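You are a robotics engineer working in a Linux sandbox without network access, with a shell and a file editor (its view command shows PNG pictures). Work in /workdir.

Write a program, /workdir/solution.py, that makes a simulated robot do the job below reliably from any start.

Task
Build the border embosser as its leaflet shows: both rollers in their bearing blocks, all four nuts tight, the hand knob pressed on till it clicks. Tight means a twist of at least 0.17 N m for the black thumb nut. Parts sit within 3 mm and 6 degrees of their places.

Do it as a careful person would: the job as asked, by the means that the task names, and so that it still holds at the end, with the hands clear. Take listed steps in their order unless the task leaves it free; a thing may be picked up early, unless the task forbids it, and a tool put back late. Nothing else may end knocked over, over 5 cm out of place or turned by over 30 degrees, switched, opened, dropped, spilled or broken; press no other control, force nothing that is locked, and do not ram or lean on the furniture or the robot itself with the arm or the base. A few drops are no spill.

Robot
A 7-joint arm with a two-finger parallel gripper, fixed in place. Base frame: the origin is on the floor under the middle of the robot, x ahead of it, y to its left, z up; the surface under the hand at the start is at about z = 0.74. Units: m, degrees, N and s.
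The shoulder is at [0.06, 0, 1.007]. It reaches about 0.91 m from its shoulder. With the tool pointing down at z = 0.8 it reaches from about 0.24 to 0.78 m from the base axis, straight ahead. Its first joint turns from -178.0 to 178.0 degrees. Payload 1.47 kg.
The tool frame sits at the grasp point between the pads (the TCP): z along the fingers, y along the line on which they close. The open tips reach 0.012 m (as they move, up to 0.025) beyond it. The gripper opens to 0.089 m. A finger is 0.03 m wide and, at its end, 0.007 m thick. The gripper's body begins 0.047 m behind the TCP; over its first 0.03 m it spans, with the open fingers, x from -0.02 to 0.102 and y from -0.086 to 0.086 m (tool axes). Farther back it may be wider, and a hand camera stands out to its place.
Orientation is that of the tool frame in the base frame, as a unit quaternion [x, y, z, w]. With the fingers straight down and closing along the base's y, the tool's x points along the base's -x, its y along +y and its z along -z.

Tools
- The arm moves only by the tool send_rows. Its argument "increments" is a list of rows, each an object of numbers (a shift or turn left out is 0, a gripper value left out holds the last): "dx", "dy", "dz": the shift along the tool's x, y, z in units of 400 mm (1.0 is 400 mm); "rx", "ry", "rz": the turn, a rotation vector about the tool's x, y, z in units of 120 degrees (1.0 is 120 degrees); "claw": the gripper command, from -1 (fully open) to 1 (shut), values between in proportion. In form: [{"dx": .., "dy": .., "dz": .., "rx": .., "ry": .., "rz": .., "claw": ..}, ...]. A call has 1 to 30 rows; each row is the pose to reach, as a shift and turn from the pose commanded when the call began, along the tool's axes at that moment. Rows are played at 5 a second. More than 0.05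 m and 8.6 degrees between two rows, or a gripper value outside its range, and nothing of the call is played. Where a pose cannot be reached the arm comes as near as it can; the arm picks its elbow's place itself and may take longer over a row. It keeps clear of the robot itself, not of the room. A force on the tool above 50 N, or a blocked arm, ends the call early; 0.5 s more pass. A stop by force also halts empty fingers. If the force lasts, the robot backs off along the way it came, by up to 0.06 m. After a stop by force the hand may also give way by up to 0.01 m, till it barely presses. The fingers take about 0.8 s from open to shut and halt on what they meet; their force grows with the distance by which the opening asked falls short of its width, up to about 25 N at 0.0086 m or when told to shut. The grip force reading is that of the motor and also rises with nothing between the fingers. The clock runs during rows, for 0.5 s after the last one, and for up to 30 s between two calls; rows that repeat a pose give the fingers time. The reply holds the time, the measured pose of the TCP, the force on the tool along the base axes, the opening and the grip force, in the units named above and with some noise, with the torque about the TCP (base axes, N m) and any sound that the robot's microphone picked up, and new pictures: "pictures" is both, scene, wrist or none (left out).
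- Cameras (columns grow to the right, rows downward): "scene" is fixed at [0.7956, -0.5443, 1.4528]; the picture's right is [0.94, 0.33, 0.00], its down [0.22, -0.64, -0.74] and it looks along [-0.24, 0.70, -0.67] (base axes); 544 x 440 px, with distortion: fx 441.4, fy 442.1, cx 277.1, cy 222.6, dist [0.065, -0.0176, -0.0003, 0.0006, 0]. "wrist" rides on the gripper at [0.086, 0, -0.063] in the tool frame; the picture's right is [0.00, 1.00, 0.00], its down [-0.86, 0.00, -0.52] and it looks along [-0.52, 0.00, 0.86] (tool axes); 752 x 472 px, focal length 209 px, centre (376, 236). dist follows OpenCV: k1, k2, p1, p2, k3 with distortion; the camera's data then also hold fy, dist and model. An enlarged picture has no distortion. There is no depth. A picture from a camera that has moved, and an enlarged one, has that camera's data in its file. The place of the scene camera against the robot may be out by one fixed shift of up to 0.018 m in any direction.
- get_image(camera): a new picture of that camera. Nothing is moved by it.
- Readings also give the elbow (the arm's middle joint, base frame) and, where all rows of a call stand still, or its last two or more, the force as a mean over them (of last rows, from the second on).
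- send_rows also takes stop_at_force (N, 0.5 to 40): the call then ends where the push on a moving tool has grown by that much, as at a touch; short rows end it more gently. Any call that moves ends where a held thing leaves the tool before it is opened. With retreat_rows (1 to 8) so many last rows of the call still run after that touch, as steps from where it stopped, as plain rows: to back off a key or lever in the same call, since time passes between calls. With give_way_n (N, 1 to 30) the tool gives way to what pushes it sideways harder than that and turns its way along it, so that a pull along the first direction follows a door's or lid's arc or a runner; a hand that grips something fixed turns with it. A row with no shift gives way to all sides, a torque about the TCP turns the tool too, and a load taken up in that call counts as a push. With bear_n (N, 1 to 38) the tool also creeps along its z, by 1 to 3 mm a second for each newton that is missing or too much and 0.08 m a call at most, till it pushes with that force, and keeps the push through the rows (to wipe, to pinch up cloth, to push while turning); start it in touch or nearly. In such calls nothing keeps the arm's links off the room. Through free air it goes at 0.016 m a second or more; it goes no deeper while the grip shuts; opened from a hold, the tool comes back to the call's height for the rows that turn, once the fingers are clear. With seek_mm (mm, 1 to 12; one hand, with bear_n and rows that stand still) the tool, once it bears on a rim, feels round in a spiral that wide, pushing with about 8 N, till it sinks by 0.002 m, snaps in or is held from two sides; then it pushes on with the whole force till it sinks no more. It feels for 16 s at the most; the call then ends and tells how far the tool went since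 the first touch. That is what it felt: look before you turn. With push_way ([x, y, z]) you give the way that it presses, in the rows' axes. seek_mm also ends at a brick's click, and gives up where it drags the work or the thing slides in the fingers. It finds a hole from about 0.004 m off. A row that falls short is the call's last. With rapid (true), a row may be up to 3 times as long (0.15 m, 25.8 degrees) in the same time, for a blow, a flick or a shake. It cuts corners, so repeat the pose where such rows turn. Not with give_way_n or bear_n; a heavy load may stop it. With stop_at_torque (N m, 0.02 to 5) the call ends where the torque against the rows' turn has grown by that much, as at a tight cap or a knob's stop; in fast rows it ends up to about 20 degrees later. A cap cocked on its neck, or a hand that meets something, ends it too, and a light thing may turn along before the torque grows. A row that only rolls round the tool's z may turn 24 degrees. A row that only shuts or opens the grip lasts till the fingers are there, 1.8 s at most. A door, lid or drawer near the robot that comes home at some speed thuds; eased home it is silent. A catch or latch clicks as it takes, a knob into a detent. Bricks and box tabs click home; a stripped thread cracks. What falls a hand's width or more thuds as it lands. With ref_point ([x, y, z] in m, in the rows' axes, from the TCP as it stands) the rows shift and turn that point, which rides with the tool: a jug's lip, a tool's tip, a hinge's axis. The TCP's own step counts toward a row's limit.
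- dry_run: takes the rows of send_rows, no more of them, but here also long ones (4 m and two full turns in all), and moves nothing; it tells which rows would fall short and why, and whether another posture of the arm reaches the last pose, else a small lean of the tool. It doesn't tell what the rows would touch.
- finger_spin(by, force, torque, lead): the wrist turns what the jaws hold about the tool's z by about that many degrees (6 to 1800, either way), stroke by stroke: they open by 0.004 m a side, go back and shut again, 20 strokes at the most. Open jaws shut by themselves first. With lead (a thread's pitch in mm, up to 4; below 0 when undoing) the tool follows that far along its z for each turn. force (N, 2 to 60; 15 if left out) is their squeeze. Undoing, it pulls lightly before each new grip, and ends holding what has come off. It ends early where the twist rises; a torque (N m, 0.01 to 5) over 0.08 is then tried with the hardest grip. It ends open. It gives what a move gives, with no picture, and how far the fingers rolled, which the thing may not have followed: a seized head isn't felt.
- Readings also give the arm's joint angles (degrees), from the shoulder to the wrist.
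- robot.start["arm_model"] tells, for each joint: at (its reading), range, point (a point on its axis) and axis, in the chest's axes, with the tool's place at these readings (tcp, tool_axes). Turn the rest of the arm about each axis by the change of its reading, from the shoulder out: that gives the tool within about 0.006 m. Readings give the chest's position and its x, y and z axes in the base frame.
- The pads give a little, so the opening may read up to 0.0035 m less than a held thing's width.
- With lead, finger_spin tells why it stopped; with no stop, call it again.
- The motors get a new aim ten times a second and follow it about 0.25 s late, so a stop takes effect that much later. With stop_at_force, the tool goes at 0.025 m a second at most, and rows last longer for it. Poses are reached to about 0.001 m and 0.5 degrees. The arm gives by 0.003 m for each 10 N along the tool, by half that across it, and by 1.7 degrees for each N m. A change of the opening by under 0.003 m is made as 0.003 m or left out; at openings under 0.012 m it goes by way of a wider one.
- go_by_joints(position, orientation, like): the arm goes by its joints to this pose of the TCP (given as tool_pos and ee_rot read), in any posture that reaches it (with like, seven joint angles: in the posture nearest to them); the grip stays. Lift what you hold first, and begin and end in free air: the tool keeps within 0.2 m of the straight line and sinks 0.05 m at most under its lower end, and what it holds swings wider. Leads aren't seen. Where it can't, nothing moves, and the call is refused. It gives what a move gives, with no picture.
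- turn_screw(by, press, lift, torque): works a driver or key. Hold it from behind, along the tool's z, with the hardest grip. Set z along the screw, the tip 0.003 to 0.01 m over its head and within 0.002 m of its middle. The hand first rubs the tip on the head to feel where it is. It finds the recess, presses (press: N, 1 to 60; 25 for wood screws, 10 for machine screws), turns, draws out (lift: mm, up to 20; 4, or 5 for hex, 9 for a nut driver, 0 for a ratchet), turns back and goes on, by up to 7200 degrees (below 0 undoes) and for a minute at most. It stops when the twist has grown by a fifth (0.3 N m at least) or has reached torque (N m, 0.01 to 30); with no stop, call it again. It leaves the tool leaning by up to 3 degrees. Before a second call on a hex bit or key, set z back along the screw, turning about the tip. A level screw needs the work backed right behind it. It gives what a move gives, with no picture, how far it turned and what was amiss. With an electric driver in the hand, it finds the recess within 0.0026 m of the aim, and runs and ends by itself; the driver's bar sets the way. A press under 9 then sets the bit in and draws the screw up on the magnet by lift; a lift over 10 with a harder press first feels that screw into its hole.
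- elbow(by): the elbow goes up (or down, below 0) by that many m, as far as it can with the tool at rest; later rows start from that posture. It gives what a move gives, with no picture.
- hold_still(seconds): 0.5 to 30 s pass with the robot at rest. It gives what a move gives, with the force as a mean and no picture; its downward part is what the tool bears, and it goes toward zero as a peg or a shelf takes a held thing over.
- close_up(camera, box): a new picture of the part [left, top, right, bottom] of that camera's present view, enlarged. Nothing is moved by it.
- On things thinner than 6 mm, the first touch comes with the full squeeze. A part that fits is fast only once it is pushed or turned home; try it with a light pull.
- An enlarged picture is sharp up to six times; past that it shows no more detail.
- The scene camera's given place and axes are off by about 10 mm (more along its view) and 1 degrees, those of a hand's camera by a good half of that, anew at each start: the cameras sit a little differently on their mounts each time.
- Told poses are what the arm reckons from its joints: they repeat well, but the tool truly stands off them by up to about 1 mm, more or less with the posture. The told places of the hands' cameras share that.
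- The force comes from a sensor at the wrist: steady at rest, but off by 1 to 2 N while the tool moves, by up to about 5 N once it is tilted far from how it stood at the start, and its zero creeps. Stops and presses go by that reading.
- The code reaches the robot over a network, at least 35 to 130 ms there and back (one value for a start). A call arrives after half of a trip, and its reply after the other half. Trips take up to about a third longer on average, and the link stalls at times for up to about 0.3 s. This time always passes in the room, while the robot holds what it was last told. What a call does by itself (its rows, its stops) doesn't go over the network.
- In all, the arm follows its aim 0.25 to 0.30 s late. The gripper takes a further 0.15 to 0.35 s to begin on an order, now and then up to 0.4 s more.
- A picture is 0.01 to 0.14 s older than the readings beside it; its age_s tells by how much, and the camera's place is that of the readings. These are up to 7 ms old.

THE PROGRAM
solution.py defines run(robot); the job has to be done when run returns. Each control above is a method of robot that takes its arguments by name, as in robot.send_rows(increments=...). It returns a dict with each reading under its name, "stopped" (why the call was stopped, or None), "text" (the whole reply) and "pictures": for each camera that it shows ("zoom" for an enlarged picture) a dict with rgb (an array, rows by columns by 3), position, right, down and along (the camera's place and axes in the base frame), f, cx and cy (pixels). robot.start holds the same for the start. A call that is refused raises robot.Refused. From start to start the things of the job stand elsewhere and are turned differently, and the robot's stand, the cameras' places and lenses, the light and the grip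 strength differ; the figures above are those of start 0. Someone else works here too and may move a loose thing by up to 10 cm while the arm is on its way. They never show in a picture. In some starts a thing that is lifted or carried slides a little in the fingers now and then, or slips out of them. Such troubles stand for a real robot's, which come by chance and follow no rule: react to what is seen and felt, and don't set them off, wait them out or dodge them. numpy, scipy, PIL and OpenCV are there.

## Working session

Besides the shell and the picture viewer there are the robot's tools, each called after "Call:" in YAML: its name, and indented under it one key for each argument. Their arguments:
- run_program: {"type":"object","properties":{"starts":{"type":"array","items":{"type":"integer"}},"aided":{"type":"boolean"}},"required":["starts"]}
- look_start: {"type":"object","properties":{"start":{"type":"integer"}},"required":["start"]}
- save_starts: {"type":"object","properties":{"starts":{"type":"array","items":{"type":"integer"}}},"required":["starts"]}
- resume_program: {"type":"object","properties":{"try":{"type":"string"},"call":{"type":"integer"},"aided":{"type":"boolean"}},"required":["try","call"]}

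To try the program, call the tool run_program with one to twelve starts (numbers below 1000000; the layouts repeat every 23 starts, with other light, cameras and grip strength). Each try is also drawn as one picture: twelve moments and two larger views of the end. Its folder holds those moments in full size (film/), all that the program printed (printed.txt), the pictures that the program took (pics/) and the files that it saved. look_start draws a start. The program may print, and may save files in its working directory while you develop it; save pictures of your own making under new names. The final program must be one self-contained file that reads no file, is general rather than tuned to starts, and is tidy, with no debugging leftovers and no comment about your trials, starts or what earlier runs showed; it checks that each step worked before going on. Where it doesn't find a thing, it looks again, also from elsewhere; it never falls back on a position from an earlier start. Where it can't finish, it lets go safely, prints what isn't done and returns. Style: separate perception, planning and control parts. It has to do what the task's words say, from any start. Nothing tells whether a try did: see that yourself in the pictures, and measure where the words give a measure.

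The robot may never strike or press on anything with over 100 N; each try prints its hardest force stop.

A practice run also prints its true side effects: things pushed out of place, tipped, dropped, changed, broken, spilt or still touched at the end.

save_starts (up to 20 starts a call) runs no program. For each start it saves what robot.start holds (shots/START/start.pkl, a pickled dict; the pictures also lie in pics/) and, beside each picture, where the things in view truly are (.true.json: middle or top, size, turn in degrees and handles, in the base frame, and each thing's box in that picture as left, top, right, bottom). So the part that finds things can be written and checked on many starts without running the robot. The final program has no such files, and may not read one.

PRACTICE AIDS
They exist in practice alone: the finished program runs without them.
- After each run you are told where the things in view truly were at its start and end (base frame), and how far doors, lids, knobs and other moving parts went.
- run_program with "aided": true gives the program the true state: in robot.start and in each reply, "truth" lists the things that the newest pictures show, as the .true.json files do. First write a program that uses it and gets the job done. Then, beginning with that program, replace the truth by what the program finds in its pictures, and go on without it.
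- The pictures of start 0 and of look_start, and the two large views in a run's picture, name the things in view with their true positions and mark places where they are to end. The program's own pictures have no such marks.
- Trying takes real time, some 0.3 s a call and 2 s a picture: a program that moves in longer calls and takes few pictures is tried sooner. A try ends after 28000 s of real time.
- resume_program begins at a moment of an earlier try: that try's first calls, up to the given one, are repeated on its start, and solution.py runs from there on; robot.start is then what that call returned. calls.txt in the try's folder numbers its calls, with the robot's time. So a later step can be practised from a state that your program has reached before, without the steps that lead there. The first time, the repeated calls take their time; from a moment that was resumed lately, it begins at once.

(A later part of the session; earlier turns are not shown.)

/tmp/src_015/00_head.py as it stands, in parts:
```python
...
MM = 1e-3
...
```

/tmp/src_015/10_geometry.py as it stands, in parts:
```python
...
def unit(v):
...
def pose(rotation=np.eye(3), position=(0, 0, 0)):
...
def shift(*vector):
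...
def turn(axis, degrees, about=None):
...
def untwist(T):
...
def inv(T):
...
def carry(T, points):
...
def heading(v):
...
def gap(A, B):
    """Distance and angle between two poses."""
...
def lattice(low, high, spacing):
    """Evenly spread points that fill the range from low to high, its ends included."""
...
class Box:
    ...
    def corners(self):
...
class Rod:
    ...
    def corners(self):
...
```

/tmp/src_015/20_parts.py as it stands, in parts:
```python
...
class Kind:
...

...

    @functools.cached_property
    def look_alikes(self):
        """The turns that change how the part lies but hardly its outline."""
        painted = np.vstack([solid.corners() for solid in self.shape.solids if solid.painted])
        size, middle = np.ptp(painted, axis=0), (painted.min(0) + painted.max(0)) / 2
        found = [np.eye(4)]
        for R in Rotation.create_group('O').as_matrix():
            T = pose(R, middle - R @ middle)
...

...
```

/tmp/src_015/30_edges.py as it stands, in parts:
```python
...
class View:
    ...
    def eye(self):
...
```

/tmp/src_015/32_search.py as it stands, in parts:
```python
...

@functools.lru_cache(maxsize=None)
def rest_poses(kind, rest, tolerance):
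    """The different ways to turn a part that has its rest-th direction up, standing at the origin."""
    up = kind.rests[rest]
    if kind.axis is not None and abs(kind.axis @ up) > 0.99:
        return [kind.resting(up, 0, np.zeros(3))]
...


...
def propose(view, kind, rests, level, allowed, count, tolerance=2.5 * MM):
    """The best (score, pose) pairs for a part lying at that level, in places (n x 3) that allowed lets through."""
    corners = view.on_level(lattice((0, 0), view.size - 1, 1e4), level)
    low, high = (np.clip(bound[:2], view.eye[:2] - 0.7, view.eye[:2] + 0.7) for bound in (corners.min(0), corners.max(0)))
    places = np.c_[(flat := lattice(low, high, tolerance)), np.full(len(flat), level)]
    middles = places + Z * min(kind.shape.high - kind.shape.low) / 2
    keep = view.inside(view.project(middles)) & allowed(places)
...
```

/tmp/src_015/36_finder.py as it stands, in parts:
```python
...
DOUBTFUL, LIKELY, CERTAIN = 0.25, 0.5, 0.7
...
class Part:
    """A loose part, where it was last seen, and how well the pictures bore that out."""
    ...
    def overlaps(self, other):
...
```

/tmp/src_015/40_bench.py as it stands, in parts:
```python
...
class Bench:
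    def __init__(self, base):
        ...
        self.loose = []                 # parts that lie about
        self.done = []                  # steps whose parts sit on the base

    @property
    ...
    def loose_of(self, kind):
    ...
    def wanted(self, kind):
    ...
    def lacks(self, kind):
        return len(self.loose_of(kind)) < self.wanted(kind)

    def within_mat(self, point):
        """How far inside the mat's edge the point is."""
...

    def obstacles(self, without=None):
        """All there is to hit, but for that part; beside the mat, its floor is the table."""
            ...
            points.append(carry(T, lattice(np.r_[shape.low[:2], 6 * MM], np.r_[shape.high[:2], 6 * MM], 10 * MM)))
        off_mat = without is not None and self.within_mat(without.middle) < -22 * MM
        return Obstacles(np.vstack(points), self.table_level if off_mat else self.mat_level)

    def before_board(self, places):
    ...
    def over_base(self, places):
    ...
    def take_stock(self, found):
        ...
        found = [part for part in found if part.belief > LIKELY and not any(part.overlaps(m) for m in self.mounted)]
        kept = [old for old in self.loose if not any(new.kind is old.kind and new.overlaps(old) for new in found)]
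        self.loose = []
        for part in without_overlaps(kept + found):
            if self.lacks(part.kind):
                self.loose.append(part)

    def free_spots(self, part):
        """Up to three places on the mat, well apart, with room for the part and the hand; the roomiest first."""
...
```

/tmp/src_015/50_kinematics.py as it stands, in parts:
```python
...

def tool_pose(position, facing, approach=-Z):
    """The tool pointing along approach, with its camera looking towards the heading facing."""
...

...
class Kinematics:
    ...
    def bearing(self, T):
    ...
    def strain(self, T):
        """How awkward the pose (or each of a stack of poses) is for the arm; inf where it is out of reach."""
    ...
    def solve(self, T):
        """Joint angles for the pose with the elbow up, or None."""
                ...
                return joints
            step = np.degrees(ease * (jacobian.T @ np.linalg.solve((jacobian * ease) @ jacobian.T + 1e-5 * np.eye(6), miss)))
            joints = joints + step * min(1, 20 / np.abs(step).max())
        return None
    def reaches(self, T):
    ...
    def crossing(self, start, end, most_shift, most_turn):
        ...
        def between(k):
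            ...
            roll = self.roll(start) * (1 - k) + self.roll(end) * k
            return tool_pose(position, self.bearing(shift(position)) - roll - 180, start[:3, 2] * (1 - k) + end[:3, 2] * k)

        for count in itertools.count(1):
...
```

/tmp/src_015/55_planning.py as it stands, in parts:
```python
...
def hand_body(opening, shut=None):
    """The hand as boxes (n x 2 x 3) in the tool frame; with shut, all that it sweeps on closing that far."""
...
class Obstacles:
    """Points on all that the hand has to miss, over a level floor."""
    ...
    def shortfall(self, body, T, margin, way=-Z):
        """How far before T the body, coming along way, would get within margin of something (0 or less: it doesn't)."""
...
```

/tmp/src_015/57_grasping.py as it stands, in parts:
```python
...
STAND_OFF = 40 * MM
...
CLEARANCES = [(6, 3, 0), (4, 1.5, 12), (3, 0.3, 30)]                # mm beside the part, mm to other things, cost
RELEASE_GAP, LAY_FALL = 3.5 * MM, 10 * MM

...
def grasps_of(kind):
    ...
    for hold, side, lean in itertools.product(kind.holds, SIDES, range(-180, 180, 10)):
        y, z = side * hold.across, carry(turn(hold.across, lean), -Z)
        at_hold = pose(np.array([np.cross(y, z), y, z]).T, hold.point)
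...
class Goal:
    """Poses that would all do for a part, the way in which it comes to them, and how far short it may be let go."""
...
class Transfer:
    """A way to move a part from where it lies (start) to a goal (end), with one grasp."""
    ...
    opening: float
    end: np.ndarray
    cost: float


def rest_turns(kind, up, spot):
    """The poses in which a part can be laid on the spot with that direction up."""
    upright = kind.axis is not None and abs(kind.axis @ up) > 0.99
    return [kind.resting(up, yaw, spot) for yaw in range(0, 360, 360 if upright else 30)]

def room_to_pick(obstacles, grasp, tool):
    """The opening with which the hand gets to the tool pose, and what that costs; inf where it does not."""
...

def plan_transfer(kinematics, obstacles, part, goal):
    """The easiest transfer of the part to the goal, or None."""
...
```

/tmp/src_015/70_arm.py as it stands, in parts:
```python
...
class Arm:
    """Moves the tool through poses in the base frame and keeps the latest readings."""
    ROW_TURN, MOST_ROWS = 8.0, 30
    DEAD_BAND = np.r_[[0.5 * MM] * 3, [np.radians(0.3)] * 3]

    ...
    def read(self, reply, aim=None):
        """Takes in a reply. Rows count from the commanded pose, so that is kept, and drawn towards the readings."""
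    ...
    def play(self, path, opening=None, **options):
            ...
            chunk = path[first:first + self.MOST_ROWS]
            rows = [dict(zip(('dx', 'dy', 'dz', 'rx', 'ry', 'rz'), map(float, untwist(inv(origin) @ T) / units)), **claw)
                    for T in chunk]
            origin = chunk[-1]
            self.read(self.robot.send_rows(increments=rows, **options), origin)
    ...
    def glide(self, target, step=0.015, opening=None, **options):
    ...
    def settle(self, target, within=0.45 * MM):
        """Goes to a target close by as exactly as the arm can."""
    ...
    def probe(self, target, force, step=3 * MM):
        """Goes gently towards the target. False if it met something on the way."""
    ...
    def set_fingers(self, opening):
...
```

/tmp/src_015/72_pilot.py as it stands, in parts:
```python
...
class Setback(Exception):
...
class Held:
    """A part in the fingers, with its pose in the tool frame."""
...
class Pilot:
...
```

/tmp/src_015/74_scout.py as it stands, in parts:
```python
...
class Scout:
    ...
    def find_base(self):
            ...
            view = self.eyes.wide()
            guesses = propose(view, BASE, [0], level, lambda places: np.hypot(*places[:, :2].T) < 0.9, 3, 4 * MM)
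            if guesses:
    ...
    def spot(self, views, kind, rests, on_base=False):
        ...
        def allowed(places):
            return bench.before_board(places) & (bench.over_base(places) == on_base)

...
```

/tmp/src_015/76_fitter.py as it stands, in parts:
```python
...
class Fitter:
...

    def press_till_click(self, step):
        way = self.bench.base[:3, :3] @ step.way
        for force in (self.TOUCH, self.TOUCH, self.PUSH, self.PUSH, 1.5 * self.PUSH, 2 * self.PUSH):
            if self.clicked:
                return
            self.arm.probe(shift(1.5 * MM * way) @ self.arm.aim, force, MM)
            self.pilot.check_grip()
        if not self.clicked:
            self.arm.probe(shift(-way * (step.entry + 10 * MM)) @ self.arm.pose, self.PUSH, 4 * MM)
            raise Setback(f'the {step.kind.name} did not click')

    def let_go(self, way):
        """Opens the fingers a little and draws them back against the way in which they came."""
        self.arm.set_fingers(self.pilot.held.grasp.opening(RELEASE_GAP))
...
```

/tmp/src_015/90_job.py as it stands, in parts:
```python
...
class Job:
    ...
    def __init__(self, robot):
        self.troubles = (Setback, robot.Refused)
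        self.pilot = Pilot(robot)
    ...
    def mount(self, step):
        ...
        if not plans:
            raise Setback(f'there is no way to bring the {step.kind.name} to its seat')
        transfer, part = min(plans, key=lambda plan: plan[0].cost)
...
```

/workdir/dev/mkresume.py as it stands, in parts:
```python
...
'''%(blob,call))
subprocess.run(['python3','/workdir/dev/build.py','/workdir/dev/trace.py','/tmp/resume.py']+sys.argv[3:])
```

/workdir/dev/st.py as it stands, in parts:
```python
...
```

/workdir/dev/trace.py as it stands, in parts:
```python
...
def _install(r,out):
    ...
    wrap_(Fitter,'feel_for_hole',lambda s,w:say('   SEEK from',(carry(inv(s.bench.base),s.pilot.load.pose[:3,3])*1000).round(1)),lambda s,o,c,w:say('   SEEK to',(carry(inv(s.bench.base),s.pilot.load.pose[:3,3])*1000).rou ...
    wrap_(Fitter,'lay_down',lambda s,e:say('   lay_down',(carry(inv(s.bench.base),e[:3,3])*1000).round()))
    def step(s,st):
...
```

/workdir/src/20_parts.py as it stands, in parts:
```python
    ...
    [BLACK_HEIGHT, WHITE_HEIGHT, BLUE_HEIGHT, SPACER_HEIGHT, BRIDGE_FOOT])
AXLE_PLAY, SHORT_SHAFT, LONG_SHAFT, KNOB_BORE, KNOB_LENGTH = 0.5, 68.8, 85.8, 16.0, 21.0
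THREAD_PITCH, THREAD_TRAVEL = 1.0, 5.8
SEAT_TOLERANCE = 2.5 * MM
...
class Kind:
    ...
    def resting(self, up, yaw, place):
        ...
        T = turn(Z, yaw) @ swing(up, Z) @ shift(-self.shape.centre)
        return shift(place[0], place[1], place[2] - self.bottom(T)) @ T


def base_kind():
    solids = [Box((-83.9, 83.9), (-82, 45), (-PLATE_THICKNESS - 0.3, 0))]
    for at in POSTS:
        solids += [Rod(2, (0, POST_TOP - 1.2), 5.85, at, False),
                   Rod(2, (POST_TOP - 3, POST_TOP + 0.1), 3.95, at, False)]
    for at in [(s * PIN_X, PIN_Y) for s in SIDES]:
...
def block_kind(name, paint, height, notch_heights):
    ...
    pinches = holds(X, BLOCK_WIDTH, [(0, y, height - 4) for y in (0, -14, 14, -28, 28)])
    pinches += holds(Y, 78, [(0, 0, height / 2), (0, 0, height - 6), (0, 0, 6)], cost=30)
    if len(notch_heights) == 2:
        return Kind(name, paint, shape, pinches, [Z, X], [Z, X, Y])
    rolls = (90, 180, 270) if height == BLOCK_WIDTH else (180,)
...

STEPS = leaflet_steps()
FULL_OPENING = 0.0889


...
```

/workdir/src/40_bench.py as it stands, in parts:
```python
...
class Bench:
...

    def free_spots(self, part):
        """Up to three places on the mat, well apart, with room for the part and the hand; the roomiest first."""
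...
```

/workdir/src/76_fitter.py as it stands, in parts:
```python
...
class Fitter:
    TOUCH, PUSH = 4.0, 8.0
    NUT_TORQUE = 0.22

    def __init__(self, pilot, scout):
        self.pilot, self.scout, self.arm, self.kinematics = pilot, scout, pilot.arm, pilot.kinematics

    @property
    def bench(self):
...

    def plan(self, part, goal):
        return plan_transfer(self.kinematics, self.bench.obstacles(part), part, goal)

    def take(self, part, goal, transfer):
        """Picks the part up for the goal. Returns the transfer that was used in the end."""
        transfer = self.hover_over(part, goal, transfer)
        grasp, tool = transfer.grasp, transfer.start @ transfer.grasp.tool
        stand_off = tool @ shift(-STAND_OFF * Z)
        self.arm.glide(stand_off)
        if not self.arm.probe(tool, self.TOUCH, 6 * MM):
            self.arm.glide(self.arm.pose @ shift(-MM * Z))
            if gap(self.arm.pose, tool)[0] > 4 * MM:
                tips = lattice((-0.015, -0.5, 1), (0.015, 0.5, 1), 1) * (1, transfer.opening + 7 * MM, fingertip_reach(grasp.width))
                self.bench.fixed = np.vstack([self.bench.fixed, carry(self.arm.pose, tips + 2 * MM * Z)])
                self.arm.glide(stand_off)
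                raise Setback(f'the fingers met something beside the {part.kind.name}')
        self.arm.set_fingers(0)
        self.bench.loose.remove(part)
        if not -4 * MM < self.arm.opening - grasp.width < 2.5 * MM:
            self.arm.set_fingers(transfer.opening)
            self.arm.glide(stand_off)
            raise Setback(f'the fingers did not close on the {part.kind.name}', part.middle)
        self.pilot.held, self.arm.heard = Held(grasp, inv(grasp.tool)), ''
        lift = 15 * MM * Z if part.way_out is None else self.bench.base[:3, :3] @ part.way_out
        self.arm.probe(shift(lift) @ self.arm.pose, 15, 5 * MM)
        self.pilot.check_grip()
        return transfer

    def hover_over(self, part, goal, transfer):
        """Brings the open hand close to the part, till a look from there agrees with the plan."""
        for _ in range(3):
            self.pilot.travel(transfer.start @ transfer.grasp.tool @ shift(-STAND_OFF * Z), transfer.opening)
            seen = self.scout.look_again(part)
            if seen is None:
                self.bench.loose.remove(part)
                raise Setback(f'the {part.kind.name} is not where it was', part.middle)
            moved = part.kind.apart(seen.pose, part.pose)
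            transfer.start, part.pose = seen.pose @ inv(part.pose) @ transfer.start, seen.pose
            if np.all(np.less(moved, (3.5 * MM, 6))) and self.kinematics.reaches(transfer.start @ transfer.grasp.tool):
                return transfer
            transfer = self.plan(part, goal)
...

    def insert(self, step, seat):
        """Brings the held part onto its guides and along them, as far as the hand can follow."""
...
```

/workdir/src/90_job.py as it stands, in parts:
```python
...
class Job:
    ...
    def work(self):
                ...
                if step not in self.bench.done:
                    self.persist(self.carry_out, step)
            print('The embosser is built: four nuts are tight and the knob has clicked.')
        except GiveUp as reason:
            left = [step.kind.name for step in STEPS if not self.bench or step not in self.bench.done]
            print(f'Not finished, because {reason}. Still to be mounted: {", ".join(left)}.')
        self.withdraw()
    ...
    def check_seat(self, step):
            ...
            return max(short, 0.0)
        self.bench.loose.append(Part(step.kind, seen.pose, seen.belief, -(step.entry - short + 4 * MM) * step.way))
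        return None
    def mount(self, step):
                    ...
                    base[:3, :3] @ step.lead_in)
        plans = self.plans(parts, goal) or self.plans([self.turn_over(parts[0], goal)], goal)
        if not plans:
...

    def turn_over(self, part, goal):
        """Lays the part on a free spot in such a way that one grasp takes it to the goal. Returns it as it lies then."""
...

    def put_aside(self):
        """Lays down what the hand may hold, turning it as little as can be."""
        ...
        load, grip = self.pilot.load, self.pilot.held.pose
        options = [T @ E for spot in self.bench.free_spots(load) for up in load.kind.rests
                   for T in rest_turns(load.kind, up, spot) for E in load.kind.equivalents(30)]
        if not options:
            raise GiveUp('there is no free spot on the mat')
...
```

```bash
cd /workdir && python3 - <<'E'
import sys; sys.path.insert(0,'dev')
from ed import *
# ---- bench: candidates that let us down count for less
f='40_bench.py'
sub(f,"""        self.done = []                  # steps whose parts sit on the base
""","""        self.missed = []                # parts that were not there when the hand came for them
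        self.done = []                  # steps whose parts sit on the base
""")
sub(f,"""        return len(self.loose_of(kind)) < self.wanted(kind)
""","""        return sum(part.belief >= LIKELY for part in self.loose_of(kind)) < self.wanted(kind)

    def strike_off(self, part):
        self.loose.remove(part)
        self.missed.append(part)
""")
sub(f,"""        kept = [old for old in self.loose""","""        for part in found:
            part.belief *= 0.85 ** sum(part.kind is old.kind and part.overlaps(old) for old in self.missed)
        kept = [old for old in self.loose""")
sub(f,"""            if self.lacks(part.kind):
                self.loose.append(part)""","""            if len(self.loose_of(part.kind)) < self.wanted(part.kind):
                self.loose.append(part)""")
# ---- grasping
f='57_grasping.py'
between(f,"def plan_transfer",None,'''def plan_transfer(kinematics, obstacles, part, goal, failed=()):
    """The easiest transfer of the part to the goal, or None. It shuns the tool poses at which picking has failed."""
    def cheapest(poses, strains, grasp, budget, room):
        best = (None, None, np.inf)
        for k in np.argsort(strains):
            if strains[k] >= min(budget, best[2]):
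                break
            detail, cost = room(obstacles, grasp, poses[k] @ grasp.tool)
            if strains[k] + cost < best[2] and kinematics.reaches(poses[k] @ grasp.tool):
                best = (poses[k], detail, strains[k] + cost)
        return best

    grasps = grasps_of(part.kind)
    tools, costs = np.array([g.tool for g in grasps])[:, None], np.array([g.cost for g in grasps])
    starts, ends = part.pose @ np.array(part.kind.equivalents(15)), np.array(goal.poses)
    at_start, at_end = (np.maximum(kinematics.strain(poses @ tools), kinematics.strain(shift(beyond) @ poses @ tools))
                        for poses, beyond in ((starts, STAND_OFF * Z), (ends, goal.lead_in)))
    for tool in failed:
        unlike = np.abs(starts @ tools - tool)
        at_start += 40 * ((unlike[..., :3, :3].max((2, 3)) < 0.25) & (unlike[..., 3].max(2) < 10 * MM))
    least = costs + at_start.min(1) + at_end.min(1)
    best, limit = None, np.inf
    for k in np.argsort(least):
        grasp = grasps[k]
        if least[k] >= limit:
            break
        if not grasp.clears_part:
            continue
        start, opening, pick = cheapest(starts, at_start[k], grasp, limit - grasp.cost - at_end[k].min(), room_to_pick)
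        if start is None:
            continue
        end, _, place = cheapest(ends, at_end[k], grasp, limit - grasp.cost - pick, goal.fall_from)
        if grasp.cost + pick + place < limit:
            best = Transfer(grasp, start, opening, end, grasp.cost + pick + place)
            limit = best.cost - 1
    return best


def plan_nudge(kinematics, obstacles, part, allowed):
    """The tool poses between which the shut fingers push a hemmed-in part to where it can be lifted, or None."""
    def room(offset):
        return part.kind.shape.distance(carry(inv(part.pose), obstacles.points - offset)).min()

    body, least_room = hand_body(0), min(room(0), 2 * MM) - MM
    tips = np.r_[part.middle[:2], max(obstacles.floor, part.kind.bottom(part.pose)) + 3 * MM]
    outward = carry(turn(Z, heading(tips)), X)
    for distance, angle in itertools.product((20 * MM, 45 * MM, 90 * MM), range(0, 360, 30)):
        way = carry(turn(Z, angle), X)
        stages = lattice([0], [distance], 5 * MM) * way
        moved = Part(part.kind, shift(stages[-1]) @ part.pose)
        if not allowed(moved.middle) or min(map(room, stages)) < least_room:
            continue
        for lean, roll in itertools.product((0, 0.5), (90, -90, 0, 180)):
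            at_part = tool_pose(tips + 8 * MM * lean * Z, angle + roll, lean * outward - Z)
            at_part = at_part @ shift(-fingertip_reach(0) * Z)
            start = shift(-way * Obstacles(part.points).shortfall(body, at_part, 2 * MM, way)) @ at_part
            push = [shift(offset) @ start for offset in stages]
            if (all(map(kinematics.reaches, (push[0], push[-1])))
                    and all(obstacles.shortfall(body, T, MM) <= 0 for T in push)):
                if plan_transfer(kinematics, obstacles, moved, Goal([shift(STAND_OFF * Z) @ moved.pose], -Z, 0)):
                    return push[0], push[-1]
                break
    return None
''')
# ---- fitter
f='76_fitter.py'
between(f,"    def plan(self, part, goal):","    def insert(",'''    def plan(self, part, goal):
        return plan_transfer(self.kinematics, self.bench.obstacles(part), part, goal, self.failed_picks)

    def take(self, part, goal, transfer):
        """Picks the part up for the goal. Returns the transfer that was used in the end."""
        self.failed_picks.append(transfer.pick)
        transfer = self.hover_over(part, goal, transfer)
        grasp, stand_off = transfer.grasp, transfer.pick @ shift(-STAND_OFF * Z)
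        self.arm.glide(stand_off, opening=transfer.opening)
        if not self.arm.probe(transfer.pick, self.TOUCH, 6 * MM):
            self.arm.glide(self.arm.pose @ shift(-MM * Z))
            if gap(self.arm.pose, transfer.pick)[0] > 4 * MM:
                self.note_hindrance()
                self.arm.glide(stand_off)
                raise Setback(f'the fingers met something beside the {part.kind.name}')
        self.arm.set_fingers(0)
        if not -4 * MM < self.arm.opening - grasp.width < 2.5 * MM:
            self.bench.strike_off(part)
            self.arm.set_fingers(transfer.opening)
            self.arm.glide(stand_off)
            raise Setback(f'the fingers did not close on the {part.kind.name}', part.middle)
        self.bench.loose.remove(part)
        self.pilot.held, self.arm.heard, self.failed_picks = Held(grasp, inv(grasp.tool)), '', []
        lift = 15 * MM * Z if part.way_out is None else self.bench.base[:3, :3] @ part.way_out
        self.arm.probe(shift(lift) @ self.arm.pose, 15, 5 * MM)
        self.pilot.check_grip()
        return transfer

    def note_hindrance(self):
        """Marks the places just beyond the fingertips as taken."""
        corner = np.array([15 * MM, self.arm.opening / 2 + 3.5 * MM, 0])
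        tips = lattice(-corner, corner, 1) + (fingertip_reach(self.arm.opening) + 2 * MM) * Z
        self.bench.fixed = np.vstack([self.bench.fixed, carry(self.arm.pose, tips)])

    def hover_over(self, part, goal, transfer):
        """Brings the open hand close to the part, till a look from there agrees with the plan."""
        for _ in range(3):
            self.pilot.travel(transfer.pick @ shift(-STAND_OFF * Z), transfer.opening)
            seen = self.scout.look_again(part)
            if seen is None:
                self.bench.strike_off(part)
                raise Setback(f'the {part.kind.name} is not where it was', part.middle)
            distance, angle = part.kind.apart(seen.pose, part.pose)
            transfer.start, part.pose = seen.pose @ inv(part.pose) @ transfer.start, seen.pose
            transfer.opening = room_to_pick(self.bench.obstacles(part), transfer.grasp, transfer.pick)[0]
            if distance < 5 * MM and angle < 10 and transfer.opening and self.kinematics.reaches(transfer.pick):
                return transfer
            transfer = self.plan(part, goal)
            if transfer is None:
                break
        raise Setback(f'no good hold on the {part.kind.name}')

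    def nudge(self, part):
        """Pushes a hemmed-in part into the open, if there is a way."""
        least_inside = min(self.bench.within_mat(part.middle), 0.03)
        push = plan_nudge(self.kinematics, self.bench.obstacles(part), part,
                          lambda place: self.bench.within_mat(place) >= least_inside)
        if push:
            start, end = push
            self.pilot.travel(shift(STAND_OFF * Z) @ start, 0)
            if self.arm.probe(start, self.TOUCH):
                self.arm.probe(end, self.PUSH)
                self.arm.glide(shift(3 * MM * unit((start - end)[:3, 3])) @ self.arm.pose)
            self.arm.glide(shift(STAND_OFF * Z) @ self.arm.pose)

''')
sub(f,"""pilot.arm, pilot.kinematics
""","""pilot.arm, pilot.kinematics
        self.failed_picks = []  # the tool poses tried since a part was last taken
""")
sub(f,"NUT_TORQUE = 0.22","NUT_TORQUE = 0.24")
sub('57_grasping.py',"""    end: np.ndarray
    cost: float
""","""    end: np.ndarray
    cost: float

    @property
    def pick(self):
        return self.start @ self.grasp.tool
""")
f='90_job.py'
between(f,"    def turn_over(","    def put_aside",'''    def shift_over(self, part, goal):
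        """Lays the part on a free spot, in such a way that one grasp takes it to the goal, and returns it."""
        obstacles, kind = self.bench.obstacles(part), part.kind
        for spot, up in itertools.product(self.bench.free_spots(part), kind.rests):
            onward = [transfer for T in rest_turns(kind, up, spot)
                      if (transfer := plan_transfer(self.pilot.kinematics, obstacles, Part(kind, T), goal))]
            least = min((transfer.cost for transfer in onward), default=0)
            stops = [transfer.start @ E for transfer in onward if transfer.cost < least + 20
                     for E in kind.equivalents(30)]
            stopover = Goal(stops, -Z, LAY_FALL)
            if stops and (transfer := self.fitter.plan(part, stopover)):
                return self.fitter.lay_down(self.fitter.take(part, stopover, transfer).end)
        self.fitter.nudge(part)
        self.bench.loose.remove(part)
        raise Setback(f'the {kind.name} could not be taken as it lay', part.middle)

''')
sub(f,"self.turn_over(","self.shift_over(")
sub(f,"""        self.bench.loose.append(Part(step.kind, seen.pose, seen.belief, -(step.entry - short + 4 * MM) * step.way))""",
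"""        self.bench.loose.append(Part(step.kind, seen.pose, CERTAIN, -(step.entry - short + 4 * MM) * step.way))""")
sub(f,"""                    self.persist(self.carry_out, step)
""","""                    self.persist(self.carry_out, step)
                if step is NUT_STEPS[-1]:
                    for nut in NUT_STEPS:
                        self.persist(self.fitter.tighten, nut, 0.0)
""")
sub('20_parts.py',"STEPS = leaflet_steps()\n","STEPS = leaflet_steps()\nNUT_STEPS = [step for step in STEPS if step.kind is NUT]\n")
sub('74_scout.py',"""            return bench.before_board(places) & (bench.over_base(places) == on_base)""",
"""            return within_reach(places) & bench.before_board(places) & (bench.over_base(places) == on_base)""")
sub('74_scout.py',"""propose(view, BASE, [0], level, lambda places: np.hypot(*places[:, :2].T) < 0.9, 3, 4 * MM)""","""propose(view, BASE, [0], level, within_reach, 3, 4 * MM)""")
sub('50_kinematics.py',"""def tool_pose(""",'''def within_reach(places):
    """Which places on the table are not plainly too far off."""
    return np.hypot(*places[:, :2].T) < 1.0


def tool_pose(''')
E
python3 dev/lint.py
cat > dev/t6.py <<'E'
"""Monte Carlo: displace / drop the next part, see whether a plan exists"""
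from st import *
import time,sys,collections
rng=np.random.default_rng(int(sys.argv[1])); N=int(sys.argv[2])
runs=['014_start3','014_start4','014_start6']+['015_start%d'%s for s in (0,1,2,7,8,9)]
class Stop(Exception): pass
starts={}
for r in runs:
    st=pickle.load(open(f'/workdir/runs/{r}/states.pkl','rb')); starts[r]=next(v['start'] for v in st.values() if v['start'])
tally=collections.Counter()
for n in range(N):
    r=runs[rng.integers(len(runs))]; calls=state(r); b,m,w=state(r,calls[rng.integers(len(calls))])
    K=Kinematics(starts[r]); step=STEPS[len(b.done)]; kind=step.kind
    if not b.loose_of(kind): continue
    part=b.loose_of(kind)[rng.integers(len(b.loose_of(kind)))]; obs=b.obstacles(part)
    for _ in range(200):
        d=rng.uniform(0.0,0.1); a=rng.uniform(0,360); place=part.middle+d*carry(turn(Z,a),X)
        ri=0 if rng.random()<0.5 else rng.integers(len(kind.rests))
        if kind is BRIDGE: ri=0
        place[2]=b.mat_level if b.within_mat(place)>-0.005 else b.table_level
        T=kind.resting(kind.rests[ri],rng.uniform(0,360),place); q=Part(kind,T)
        room=kind.shape.distance(carry(inv(T),obs.points)).min()
        if room>0 and not b.over_base(q.points).any() and b.before_board(q.points).all() and carry(inv(b.base),place)[1]>-0.27: break
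    part.pose=T
    job=Job.__new__(Job); job.pilot=type('P',(),dict(bench=b,kinematics=K,arm=None))(); job.fitter=Fitter(job.pilot,None)
    def take(p,g,t): raise Stop('shift')
    def nudge(p):
        li=min(b.within_mat(p.middle),0.03); o=plan_nudge(K,b.obstacles(p),p,lambda x:b.within_mat(x)>=li)
        raise Stop('nudge %.0f'%(gap(*o)[0]*1000) if o else 'NONE')
    job.fitter.take,job.fitter.nudge=take,nudge
    B=b.base; goal=Goal([B@step.seat@E for E in kind.equivalents(15)],B[:3,:3]@step.way,step.fall,B[:3,:3]@step.lead_in)
    t0=time.time(); res='direct'
    if not job.plans([part],goal):
        try: job.shift_over(part,goal)
        except Stop as e: res=str(e)
    tally[res.split()[0]]+=1
    if res not in('direct','shift'): print(r,len(b.done),kind.name,'rest',ri,(carry(inv(B),part.middle)[:2]*1000).round(),'r %.2f room %.0f'%(np.hypot(*place[:2]),room*1000),res,'%.0fs'%(time.time()-t0),flush=True)
print(tally)
E
cd dev; (timeout 560 python3 t6.py 1 150 > /tmp/o1.txt 2>&1 &) ; timeout 560 python3 t6.py 2 150 > /tmp/o2.txt 2>&1; sleep 5; cat /tmp/o1.txt /tmp/o2.txt
```

```text
undefined []
unused ['run']
long [(750, 122), (1203, 125), (1217, 123), (1474, 121)]
014_start4 1 black bearing block rest 1 [-376.   52.] r 0.71 room 81 nudge 20 0s
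```

```bash
cd /workdir/dev && sed -i "s/    if res not in('direct','shift'): print/    if res not in('direct','shift') or time.time()-t0>4: print/" t6.py && (timeout 200 python3 t6.py 1 40 > /tmp/o1.txt 2>&1 &) ; timeout 200 python3 -X faulthandler -c "
import faulthandler,sys; faulthandler.dump_traceback_later(100); sys.argv=['t6.py','2','40']; exec(open('t6.py').read())" > /tmp/o2.txt 2>&1; cat /tmp/o1.txt /tmp/o2.txt | cut -c1-200; uptime
```

```text
015_start9 8 blue bearing block rest 1 [-85.  60.] r 0.72 room 1 shift 23s
015_start1 15 thumb nut rest 2 [ 204. -102.] r 0.62 room 49 direct 25s
015_start2 9 spacer rest 1 [ 269. -255.] r 0.57 room 43 direct 19s
014_start4 1 black bearing block rest 1 [-376.   52.] r 0.71 room 81 nudge 20 0s
Timeout (0:01:40)!
Thread 0x00007fa535cc7780 (most recent call first):
  File "/workdir/src/55_planning.py", line 34 in shortfall
  File "/workdir/src/57_grasping.py", line 81 in room_to_pick
  File "/workdir/src/57_grasping.py", line 94 in cheapest
  File "/workdir/src/57_grasping.py", line 115 in plan_transfer
  File "/workdir/src/90_job.py", line 118 in shift_over
  File "<string>", line 34 in <module>
  File "<string>", line 2 in <module>
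 03:32:02 up  6:04,  0 users,  load average: 1.99, 1.90, 1.40
```

```bash
cd /workdir && python3 - <<'E'
import sys; sys.path.insert(0,'dev')
from ed import *
f='40_bench.py'
between(f,"    def free_spots(",None,'''    def resting_places(self, part):
        """Yields lists of poses in which the part can be laid down: by roomy spot on the mat and by way up."""
        kind, points = part.kind, self.obstacles(part).points
        places = carry(self.base, lattice((-0.36, -0.2, 0), (0.36, 0.04, 0), 0.015))
        places[:, 2] = self.mat_level
        room = KDTree(points[:, :2]).query(places[:, :2])[0] * [self.within_mat(place) > 0.045 for place in places]
        for _ in range(4):
            if room.max() < 0.025:
                return
            spot = places[room.argmax()]
            room[np.linalg.norm(places - spot, axis=1) < 0.12] = 0
            for up in kind.rests:
                poses = [T for T in kind.restings(up, spot) if kind.shape.distance(carry(inv(T), points)).min() > 0.012]
                if poses:
                    yield poses
''')
sub('20_parts.py',"""- self.bottom(T)) @ T
""","""- self.bottom(T)) @ T

    def restings(self, up, place, step=30):
        \"\"\"The different poses of that kind, about step degrees apart.\"\"\"
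        first = self.resting(up, 0, place)
        period = next(yaw for yaw in (step, 180, 360) if self.apart(first, self.resting(up, yaw, place))[1] < 1)
        return [self.resting(up, yaw, place) for yaw in np.arange(0, period, step)]
""")
f='32_search.py'
between(f,"    up = kind.rests[rest]\n","\n\n@functools.lru_cache(maxsize=None)\ndef sketch","""    return kind.restings(kind.rests[rest], np.zeros(3), min(20.0, np.degrees(1.5 * tolerance / kind.shape.radius)))
""")
sub(f,"""    low, high = (np.clip(bound[:2], view.eye[:2] - 0.7, view.eye[:2] + 0.7) for bound in (corners.min(0), corners.max(0)))
    places = np.c_[(flat := lattice(low, high, tolerance)), np.full(len(flat), level)]
""","""    corners = np.clip(corners, view.eye - 0.7, view.eye + 0.7)
    places = lattice(np.r_[corners.min(0)[:2], level], np.r_[corners.max(0)[:2], level], tolerance)
""")
f='57_grasping.py'
between(f,"def rest_turns(","def room_to_pick","")
sub(f,"""    for tool in failed:
""","""    at_start[lowest_fingertip(grasps, starts) < obstacles.floor] = np.inf
    at_end[lowest_fingertip(grasps, ends) < obstacles.floor - goal.fall] = np.inf
    for tool in failed:
""")
sub(f,"""def plan_transfer(""",'''def lowest_fingertip(grasps, poses):
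    """How low the fingertips come, for each grasp (rows) of a part at each of the poses (columns)."""
    tips = np.array([grasp.fingertips for grasp in grasps])
    return (tips @ poses[:, 2, :3].T).min(1) + poses[:, 2, 3]


def plan_transfer(''')
sub(f,"""    @functools.cached_property
    def clears_part""",'''    @functools.cached_property
    def fingertips(self):
        corner = np.array([15 * MM, self.width / 2 + 7.5 * MM, 0])
        return carry(self.tool, lattice(-corner, corner, 1) + fingertip_reach(self.width) * Z)

    @functools.cached_property
    def clears_part''')
f='90_job.py'
sub(f,"""        for spot, up in itertools.product(self.bench.free_spots(part), kind.rests):
            onward = [transfer for T in rest_turns(kind, up, spot)
""","""        for poses in self.bench.resting_places(part):
            onward = [transfer for T in poses
""")
sub(f,"""        options = [T @ E for spot in self.bench.free_spots(load) for up in load.kind.rests
                   for T in rest_turns(load.kind, up, spot) for E in load.kind.equivalents(30)]
""","""        options = [T @ E for poses in self.bench.resting_places(load) for T in poses for E in load.kind.equivalents(30)]
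""")
f='50_kinematics.py'
sub(f,"""            step = np.degrees(ease * (jacobian.T @ np.linalg.solve((jacobian * ease) @ jacobian.T + 1e-5 * np.eye(6), miss)))
""","""            damped = (jacobian * ease) @ jacobian.T + 1e-5 * np.eye(6)
            step = np.degrees(ease * (jacobian.T @ np.linalg.solve(damped, miss)))
""")
sub(f,"""            return tool_pose(position, self.bearing(shift(position)) - roll - 180, start[:3, 2] * (1 - k) + end[:3, 2] * k)
""","""            approach = start[:3, 2] * (1 - k) + end[:3, 2] * k
            return tool_pose(position, self.bearing(shift(position)) - roll - 180, approach)
""")
sub('70_arm.py',"""            rows = [dict(zip(('dx', 'dy', 'dz', 'rx', 'ry', 'rz'), map(float, untwist(inv(origin) @ T) / units)), **claw)
                    for T in chunk]
""","""            rows = [dict(zip(self.ROW_KEYS, (untwist(inv(origin) @ T) / units).tolist()), **claw) for T in chunk]
""")
sub('70_arm.py',"    ROW_TURN, MOST_ROWS = 8.0, 30\n","    ROW_KEYS, ROW_TURN, MOST_ROWS = ('dx', 'dy', 'dz', 'rx', 'ry', 'rz'), 8.0, 30\n")
E
python3 dev/lint.py; python3 - <<'E'
import sys; sys.path.insert(0,'/workdir/dev')
from core import *
for k in [BASE]+Scout.KINDS: print(k.name,[len(rest_poses(k,i,2.5*MM)) for i in range(len(k.rests))],[len(k.restings(u,np.zeros(3))) for u in k.rests])
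E
cd dev; (timeout 500 python3 t6.py 1 100 > /tmp/o1.txt 2>&1 &) ; timeout 500 python3 t6.py 2 100 > /tmp/o2.txt 2>&1; sleep 5; cat /tmp/o1.txt /tmp/o2.txt
```

```text
undefined []
unused ['run']
long []
base [203] [12]
black bearing block [35, 70, 35] [6, 12, 6]
rubber roller [61] [6]
feed plate [47] [6]
white bearing block [36, 36] [6, 6]
gold roller [135] [12]
blue bearing block [34, 68, 34] [6, 12, 6]
spacer [1, 11] [1, 6]
bridge [67, 67] [6, 6]
thumb nut [1, 32, 32, 1] [1, 12, 12, 1]
hand knob [57, 1, 1] [12, 1, 1]
015_start0 12 spacer rest 1 [407. -69.] r 0.87 room 32 NONE 68s
015_start7 18 hand knob rest 2 [  59. -182.] r 0.51 room 2 shift 57s
014_start6 2 rubber roller rest 0 [275.  96.] r 0.81 room 38 direct 7s
014_start4 15 thumb nut rest 3 [277. -79.] r 0.66 room 29 shift 46s
015_start2 0 black bearing block rest 2 [-394.  -44.] r 0.54 room 4 nudge 20 62s
014_start4 0 black bearing block rest 2 [-437.   37.] r 0.72 room 55 shift 21s
015_start1 18 hand knob rest 0 [   8. -200.] r 0.42 room 25 direct 5s
015_start7 1 black bearing block rest 2 [-451.  -48.] r 0.60 room 142 shift 74s
015_start8 15 thumb nut rest 3 [368. -94.] r 0.75 room 18 shift 86s
015_start9 8 blue bearing block rest 1 [-85.  60.] r 0.72 room 1 shift 11s
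015_start1 15 thumb nut rest 2 [ 204. -102.] r 0.62 room 49 direct 13s
015_start2 9 spacer rest 1 [ 269. -255.] r 0.57 room 43 direct 4s
014_start4 1 black bearing block rest 1 [-376.   52.] r 0.71 room 81 shift 14s
015_start7 12 spacer rest 1 [ 405. -136.] r 0.78 room 49 NONE 83s
014_start4 11 spacer rest 1 [ 443. -178.] r 0.71 room 45 direct 6s
015_start8 1 black bearing block rest 1 [-406.   34.] r 0.81 room 105 NONE 56s
014_start4 1 black bearing block rest 1 [-434.  113.] r 0.78 room 160 shift 32s
014_start3 7 blue bearing block rest 1 [-19.  87.] r 0.71 room 20 shift 14s
015_start2 17 thumb nut rest 3 [ 224. -262.] r 0.53 room 129 NONE 53s
015_start8 8 blue bearing block rest 2 [-193.   36.] r 0.76 room 68 nudge 20 33s
015_start8 2 rubber roller rest 0 [305. 131.] r 0.92 room 54 NONE 1s
014_start3 1 black bearing block rest 2 [-317.  -10.] r 0.61 room 10 shift 7s
014_start3 16 thumb nut rest 3 [ 231. -128.] r 0.63 room 74 shift 23s
015_start1 2 rubber roller rest 0 [351.  56.] r 0.84 room 6 direct 5s
015_start8 16 thumb nut rest 2 [323.  -5.] r 0.81 room 31 shift 5s
014_start4 15 thumb nut rest 3 [ 173. -239.] r 0.47 room 92 shift 41s
Counter({'direct': 85, 'shift': 9, 'NONE': 4, 'nudge': 1})
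```

```bash
cd /workdir && python3 - <<'E'
import sys; sys.path.insert(0,'dev')
from ed import *
f='40_bench.py'
sub(f,"""        off_mat = without is not None and self.within_mat(without.middle) < -22 * MM
        return Obstacles(np.vstack(points), self.table_level if off_mat else self.mat_level)
""","""        return Obstacles(np.vstack(points), self.table_level if without and self.off_mat(without) else self.mat_level)
""")
sub(f,"""    def obstacles(self""","""    def off_mat(self, part):
        lies_low = part.kind.bottom(part.pose) < self.mat_level - 3.5 * MM
        return self.within_mat(part.middle) < (10 * MM if lies_low else -22 * MM)

    def obstacles(self""")
between(f,"        room = KDTree(points","            for up in kind.rests","""        places = places[[self.within_mat(place) > 0.045 for place in places]]
        room = KDTree(points[:, :2]).query(places[:, :2])[0]
        merit = np.minimum(room, 0.07) - 0.15 * np.abs(np.hypot(*places[:, :2].T) - 0.55)
        spots = []
        for spot in places[[k for k in np.argsort(-merit) if room[k] > 0.025]]:
            if len(spots) < 3 and all(np.linalg.norm(spot - other) > 0.1 for other in spots):
                spots.append(spot)
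        for spot in spots:
""")
between(f,"        for spot in spots:",None,"""        options = [[T for T in kind.restings(up, spot) if kind.shape.distance(carry(inv(T), points)).min() > 0.012]
                   for spot in spots for up in kind.rests]
        return [poses for poses in options if poses]
""")
sub(f,'"""Yields lists of poses in which the part can be laid down: by roomy spot on the mat and by way up."""','"""Poses in which the part can be laid down: a list for each handy spot on the mat and each way up."""')
f='57_grasping.py'
sub(f,"""def plan_nudge(""",'''def can_be_lifted(kinematics, obstacles, part):
    return plan_transfer(kinematics, obstacles, part, Goal([shift(STAND_OFF * Z) @ part.pose], -Z, 0)) is not None


def stopovers(kinematics, obstacles, kind, places, goal):
    """Yields goals on the places (lists of poses): first those from which one grasp gets to the goal, then any."""
    def leading_on(poses):
        onward = [transfer for T in poses if (transfer := plan_transfer(kinematics, obstacles, Part(kind, T), goal))]
        return [transfer.start for transfer in onward if transfer.cost < min(other.cost for other in onward) + 20]

    for poses in filter(None, itertools.chain(map(leading_on, places), places)):
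        yield Goal([T @ E for T in poses for E in kind.equivalents(30)], -Z, LAY_FALL)


def plan_nudge(''')
sub(f,"if plan_transfer(kinematics, obstacles, moved, Goal([shift(STAND_OFF * Z) @ moved.pose], -Z, 0)):","if can_be_lifted(kinematics, obstacles, moved):")
f='90_job.py'
between(f,"    def shift_over(","    def put_aside",'''    def shift_over(self, part, goal):
        """Lays a part that no single grasp takes to the goal in a handier way, and returns it."""
        kinematics, obstacles = self.pilot.kinematics, self.bench.obstacles(part)
        if can_be_lifted(kinematics, obstacles, part):
            for stopover in stopovers(kinematics, obstacles, part.kind, self.bench.resting_places(part), goal):
                if transfer := self.fitter.plan(part, stopover):
                    return self.fitter.lay_down(self.fitter.take(part, stopover, transfer).end)
        self.fitter.nudge(part)
        self.bench.loose.remove(part)
        raise Setback(f'the {part.kind.name} could not be taken as it lay', part.middle)

''')
sub(f,"""            raise Setback(f'there is no way to bring the {step.kind.name} to its seat')""","""            raise Setback(f'no single grasp takes the {step.kind.name} to its seat')""")
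E
python3 dev/lint.py
cd dev; python3 - <<'E'
s=open('t6.py').read()
s=s.replace("    def take(p,g,t): raise Stop('shift')\n","    def take(p,g,t): p.pose=t.end; raise Stop('shift')\n")
s=s.replace("""    if not job.plans([part],goal):
        try: job.shift_over(part,goal)
        except Stop as e: res=str(e)
""","""    where=(carry(inv(B),part.middle)[:2]*1000).round()
    for k in range(4):
        if job.plans([part],goal): break
        try: job.shift_over(part,goal)
        except Stop as e: res=str(e) if k==0 else res+'+'+str(e)
        if not res.endswith('shift'): break
""").replace("(carry(inv(B),part.middle)[:2]*1000).round(),'r","where,'r").replace("time.time()-t0>4","time.time()-t0>60")
open('t6.py','w').write(s)
E
(timeout 570 python3 t6.py 1 100 > /tmp/o1.txt 2>&1 &) ; timeout 570 python3 t6.py 2 100 > /tmp/o2.txt 2>&1; sleep 5; cat /tmp/o1.txt /tmp/o2.txt
```

```text
undefined []
unused ['run']
long []
015_start2 0 black bearing block rest 2 [-394.  -44.] r 0.54 room 4 shift+shift 48s
015_start8 15 thumb nut rest 3 [368. -94.] r 0.75 room 18 shift 78s
014_start4 1 black bearing block rest 1 [-529.   35.] r 0.76 room 193 nudge 20 0s
Counter({'direct': 88, 'shift': 8, 'shift+shift': 1, 'nudge': 1})
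015_start8 8 blue bearing block rest 2 [-193.   36.] r 0.76 room 68 shift+shift+shift+shift 147s
015_start8 2 rubber roller rest 0 [305. 131.] r 0.92 room 54 NONE 0s
Counter({'direct': 86, 'shift': 11, 'shift+shift+shift+shift': 1, 'NONE': 1})
```

```bash
cd /workdir && python3 - <<'E'
import sys; sys.path.insert(0,'dev')
from ed import *
f='40_bench.py'
between(f,"    def resting_places(",None,'''    def resting_places(self, part):
        """Poses in which the part can be laid down: a list for each of a few handy spots and each way up."""
        kind, points = part.kind, self.obstacles(part).points
        places = carry(self.base, lattice((-0.36, -0.2, 0), (0.36, 0.04, 0), 0.015))
        places[:, 2] = self.mat_level
        room = KDTree(points[:, :2]).query(places[:, :2])[0]
        merit = np.minimum(room, 0.07) - 0.1 * np.abs(np.hypot(*places[:, :2].T) - 0.55)
        spots, options = [], []
        for k in np.argsort(-merit):
            spot = places[k]
            if room[k] < 0.025 or self.within_mat(spot) < 0.045 or any(np.linalg.norm(spot - s) < 0.1 for s in spots):
                continue
            near = points[np.linalg.norm(points - spot, axis=1) < 0.15]
            here = [[T for T in kind.restings(up, spot) if (kind.shape.distance(carry(inv(T), near)) > 0.012).all()]
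                    for up in kind.rests]
            if all(here):
                spots.append(spot)
                options += here
            if len(spots) == 3:
                break
        return options
''')
sub('57_grasping.py',"RELEASE_GAP, LAY_FALL = 3.5 * MM, 10 * MM","RELEASE_GAP, LAY_FALL = 3.5 * MM, 18 * MM")
E
python3 dev/lint.py
cd dev; cat > /tmp/a.py <<'E'
import sys; sys.path.insert(0,'/workdir/dev')
from st import *
import time
runs=['014_start3','014_start4','014_start6']+['015_start%d'%s for s in (0,1,2,7,8,9,10,11)]
for r in runs:
    b,m,w=state(r,state(r)[0]); t0=time.time()
    print(r,[(k.name[:5],[len(p) for p in b.resting_places(b.loose_of(k)[0])]) for k in (BLACK_BLOCK,RUBBER_ROLLER)],'%.1f'%(time.time()-t0))
E
python3 /tmp/a.py;  (timeout 500 python3 t6.py 3 100 > /tmp/o1.txt 2>&1 &) ; timeout 500 python3 t6.py 2 100 > /tmp/o2.txt 2>&1; sleep 5; cat /tmp/o1.txt /tmp/o2.txt
```

```text
undefined []
unused ['run']
long []
014_start3 [('black', [6, 12, 6, 6, 12, 6, 6, 12, 6]), ('rubbe', [3, 2, 1])] 0.0
014_start4 [('black', [6, 12, 6, 6, 12, 6, 6, 12, 6]), ('rubbe', [1, 1, 3])] 0.0
014_start6 [('black', [6, 12, 6, 6, 12, 6, 4, 8, 4]), ('rubbe', [4, 2, 3])] 0.0
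015_start0 [('black', [6, 12, 6, 6, 12, 6, 3, 6, 3]), ('rubbe', [3, 3, 1])] 0.0
015_start1 [('black', [6, 12, 6, 6, 12, 6, 6, 12, 6]), ('rubbe', [4, 3, 4])] 0.0
015_start2 [('black', [6, 12, 6, 6, 12, 6, 6, 12, 6]), ('rubbe', [3, 2, 3])] 0.0
015_start7 [('black', [6, 12, 6, 6, 12, 6, 4, 6, 4]), ('rubbe', [2, 1, 1])] 0.0
015_start8 [('black', [6, 12, 6, 6, 12, 6, 6, 12, 6]), ('rubbe', [3, 4, 2])] 0.0
015_start9 [('black', [6, 12, 6, 6, 12, 6, 6, 12, 6]), ('rubbe', [3, 3, 1])] 0.0
015_start10 [('black', [6, 12, 6, 6, 12, 6, 6, 12, 6]), ('rubbe', [5, 4, 3])] 0.0
015_start11 [('black', [6, 12, 6, 6, 12, 6, 2, 4, 2]), ('rubbe', [1, 3, 1])] 0.1
015_start9 7 blue bearing block rest 1 [-69.  84.] r 0.75 room 23 NONE 1s
015_start0 8 blue bearing block rest 2 [-197.  171.] r 0.78 room 27 nudge 20 0s
015_start0 16 thumb nut rest 1 [ 518. -145.] r 0.92 room 229 NONE 0s
Counter({'direct': 91, 'shift': 6, 'NONE': 2, 'nudge': 1})
015_start8 8 blue bearing block rest 2 [-193.   36.] r 0.76 room 68 shift+shift 55s
015_start8 2 rubber roller rest 0 [305. 131.] r 0.92 room 54 NONE 0s
Counter({'direct': 86, 'shift': 11, 'shift+shift': 1, 'NONE': 1})
```

```bash
cd /workdir && python3 - <<'E'
import sys; sys.path.insert(0,'dev')
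from ed import *
sub('20_parts.py',"""(0, 0, 6)], cost=30)
""","""(0, 0, 6)], cost=30)
    pinches += holds(Z, height, [(4, y, height / 2) for y in (0, -20, 20)], cost=30)
""")
sub('57_grasping.py',"carry(turn(hold.across, lean), -Z)","carry(turn(hold.across, lean), -X if hold.across @ Z else -Z)")
sub('20_parts.py',"""AXLE_PLAY, SHORT_SHAFT, LONG_SHAFT, KNOB_BORE, KNOB_LENGTH = 0.5, 68.8, 85.8, 16.0, 21.0
""","""AXLE_PLAY, END_PLAY, SHORT_SHAFT, LONG_SHAFT, KNOB_BORE, KNOB_LENGTH = 0.5, 4.4, 68.8, 85.8, 16.0, 21.0
""")
f='76_fitter.py'
between(f,"    def press_till_click(","    def let_go",'''    def press_till_click(self, step):
        """Presses the knob home. That slides its roller against the far block, so both are then drawn back."""
        way = self.bench.base[:3, :3] @ step.way
        for force in (self.TOUCH, self.TOUCH, self.PUSH, self.PUSH, 1.5 * self.PUSH, 2 * self.PUSH):
            if not self.clicked:
                self.arm.probe(shift(1.5 * MM * way) @ self.arm.aim, force, MM)
                self.pilot.check_grip()
        if not self.clicked:
            self.arm.probe(shift(-way * (step.entry + 10 * MM)) @ self.arm.pose, self.PUSH, 4 * MM)
            raise Setback(f'the {step.kind.name} did not click')
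        self.arm.settle(shift(-way * END_PLAY / 2 * MM) @ self.arm.pose, 0.7 * MM)

''')
sub('90_job.py',"self.troubles = (Setback, robot.Refused)","self.troubles = (Setback, robot.Refused, ValueError)")
sub('/workdir/dev/trace.py',"    wrap_(Fitter,'lay_down'","""    wrap_(Fitter,'nudge',lambda s,p:say('   !! nudge',p.kind.name))
    wrap_(Fitter,'press_till_click',lambda s,st:say('   knob before',(carry(inv(s.bench.base),s.pilot.load.pose[:3,3])*1000).round(1),s.clicked),lambda s,o,c,st:say('   knob after',(carry(inv(s.bench.base),s.pilot.load.pose[:3,3])*1000).round(1),s.arm.force))
    wrap_(Fitter,'lay_down'""")
E
python3 dev/lint.py; cd dev; (timeout 400 python3 t6.py 3 100 > /tmp/o1.txt 2>&1 &) ; timeout 400 python3 t6.py 4 80 > /tmp/o2.txt 2>&1; sleep 5; cat /tmp/o1.txt /tmp/o2.txt; cd ..; python3 dev/build.py dev/trace.py
```

```text
undefined []
unused ['run']
long []
015_start0 8 blue bearing block rest 2 [-197.  171.] r 0.78 room 27 nudge 20 0s
015_start0 16 thumb nut rest 1 [ 518. -145.] r 0.92 room 229 NONE 0s
Counter({'direct': 91, 'shift': 7, 'nudge': 1, 'NONE': 1})
014_start3 8 blue bearing block rest 2 [-77.  91.] r 0.70 room 3 nudge 20 6s
015_start9 7 blue bearing block rest 2 [-140.   84.] r 0.74 room 21 shift+shift 52s
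014_start3 7 blue bearing block rest 2 [-30.  70.] r 0.69 room 8 shift+shift 63s
014_start6 14 thumb nut rest 3 [ 322. -262.] r 0.56 room 14 shift 65s
```

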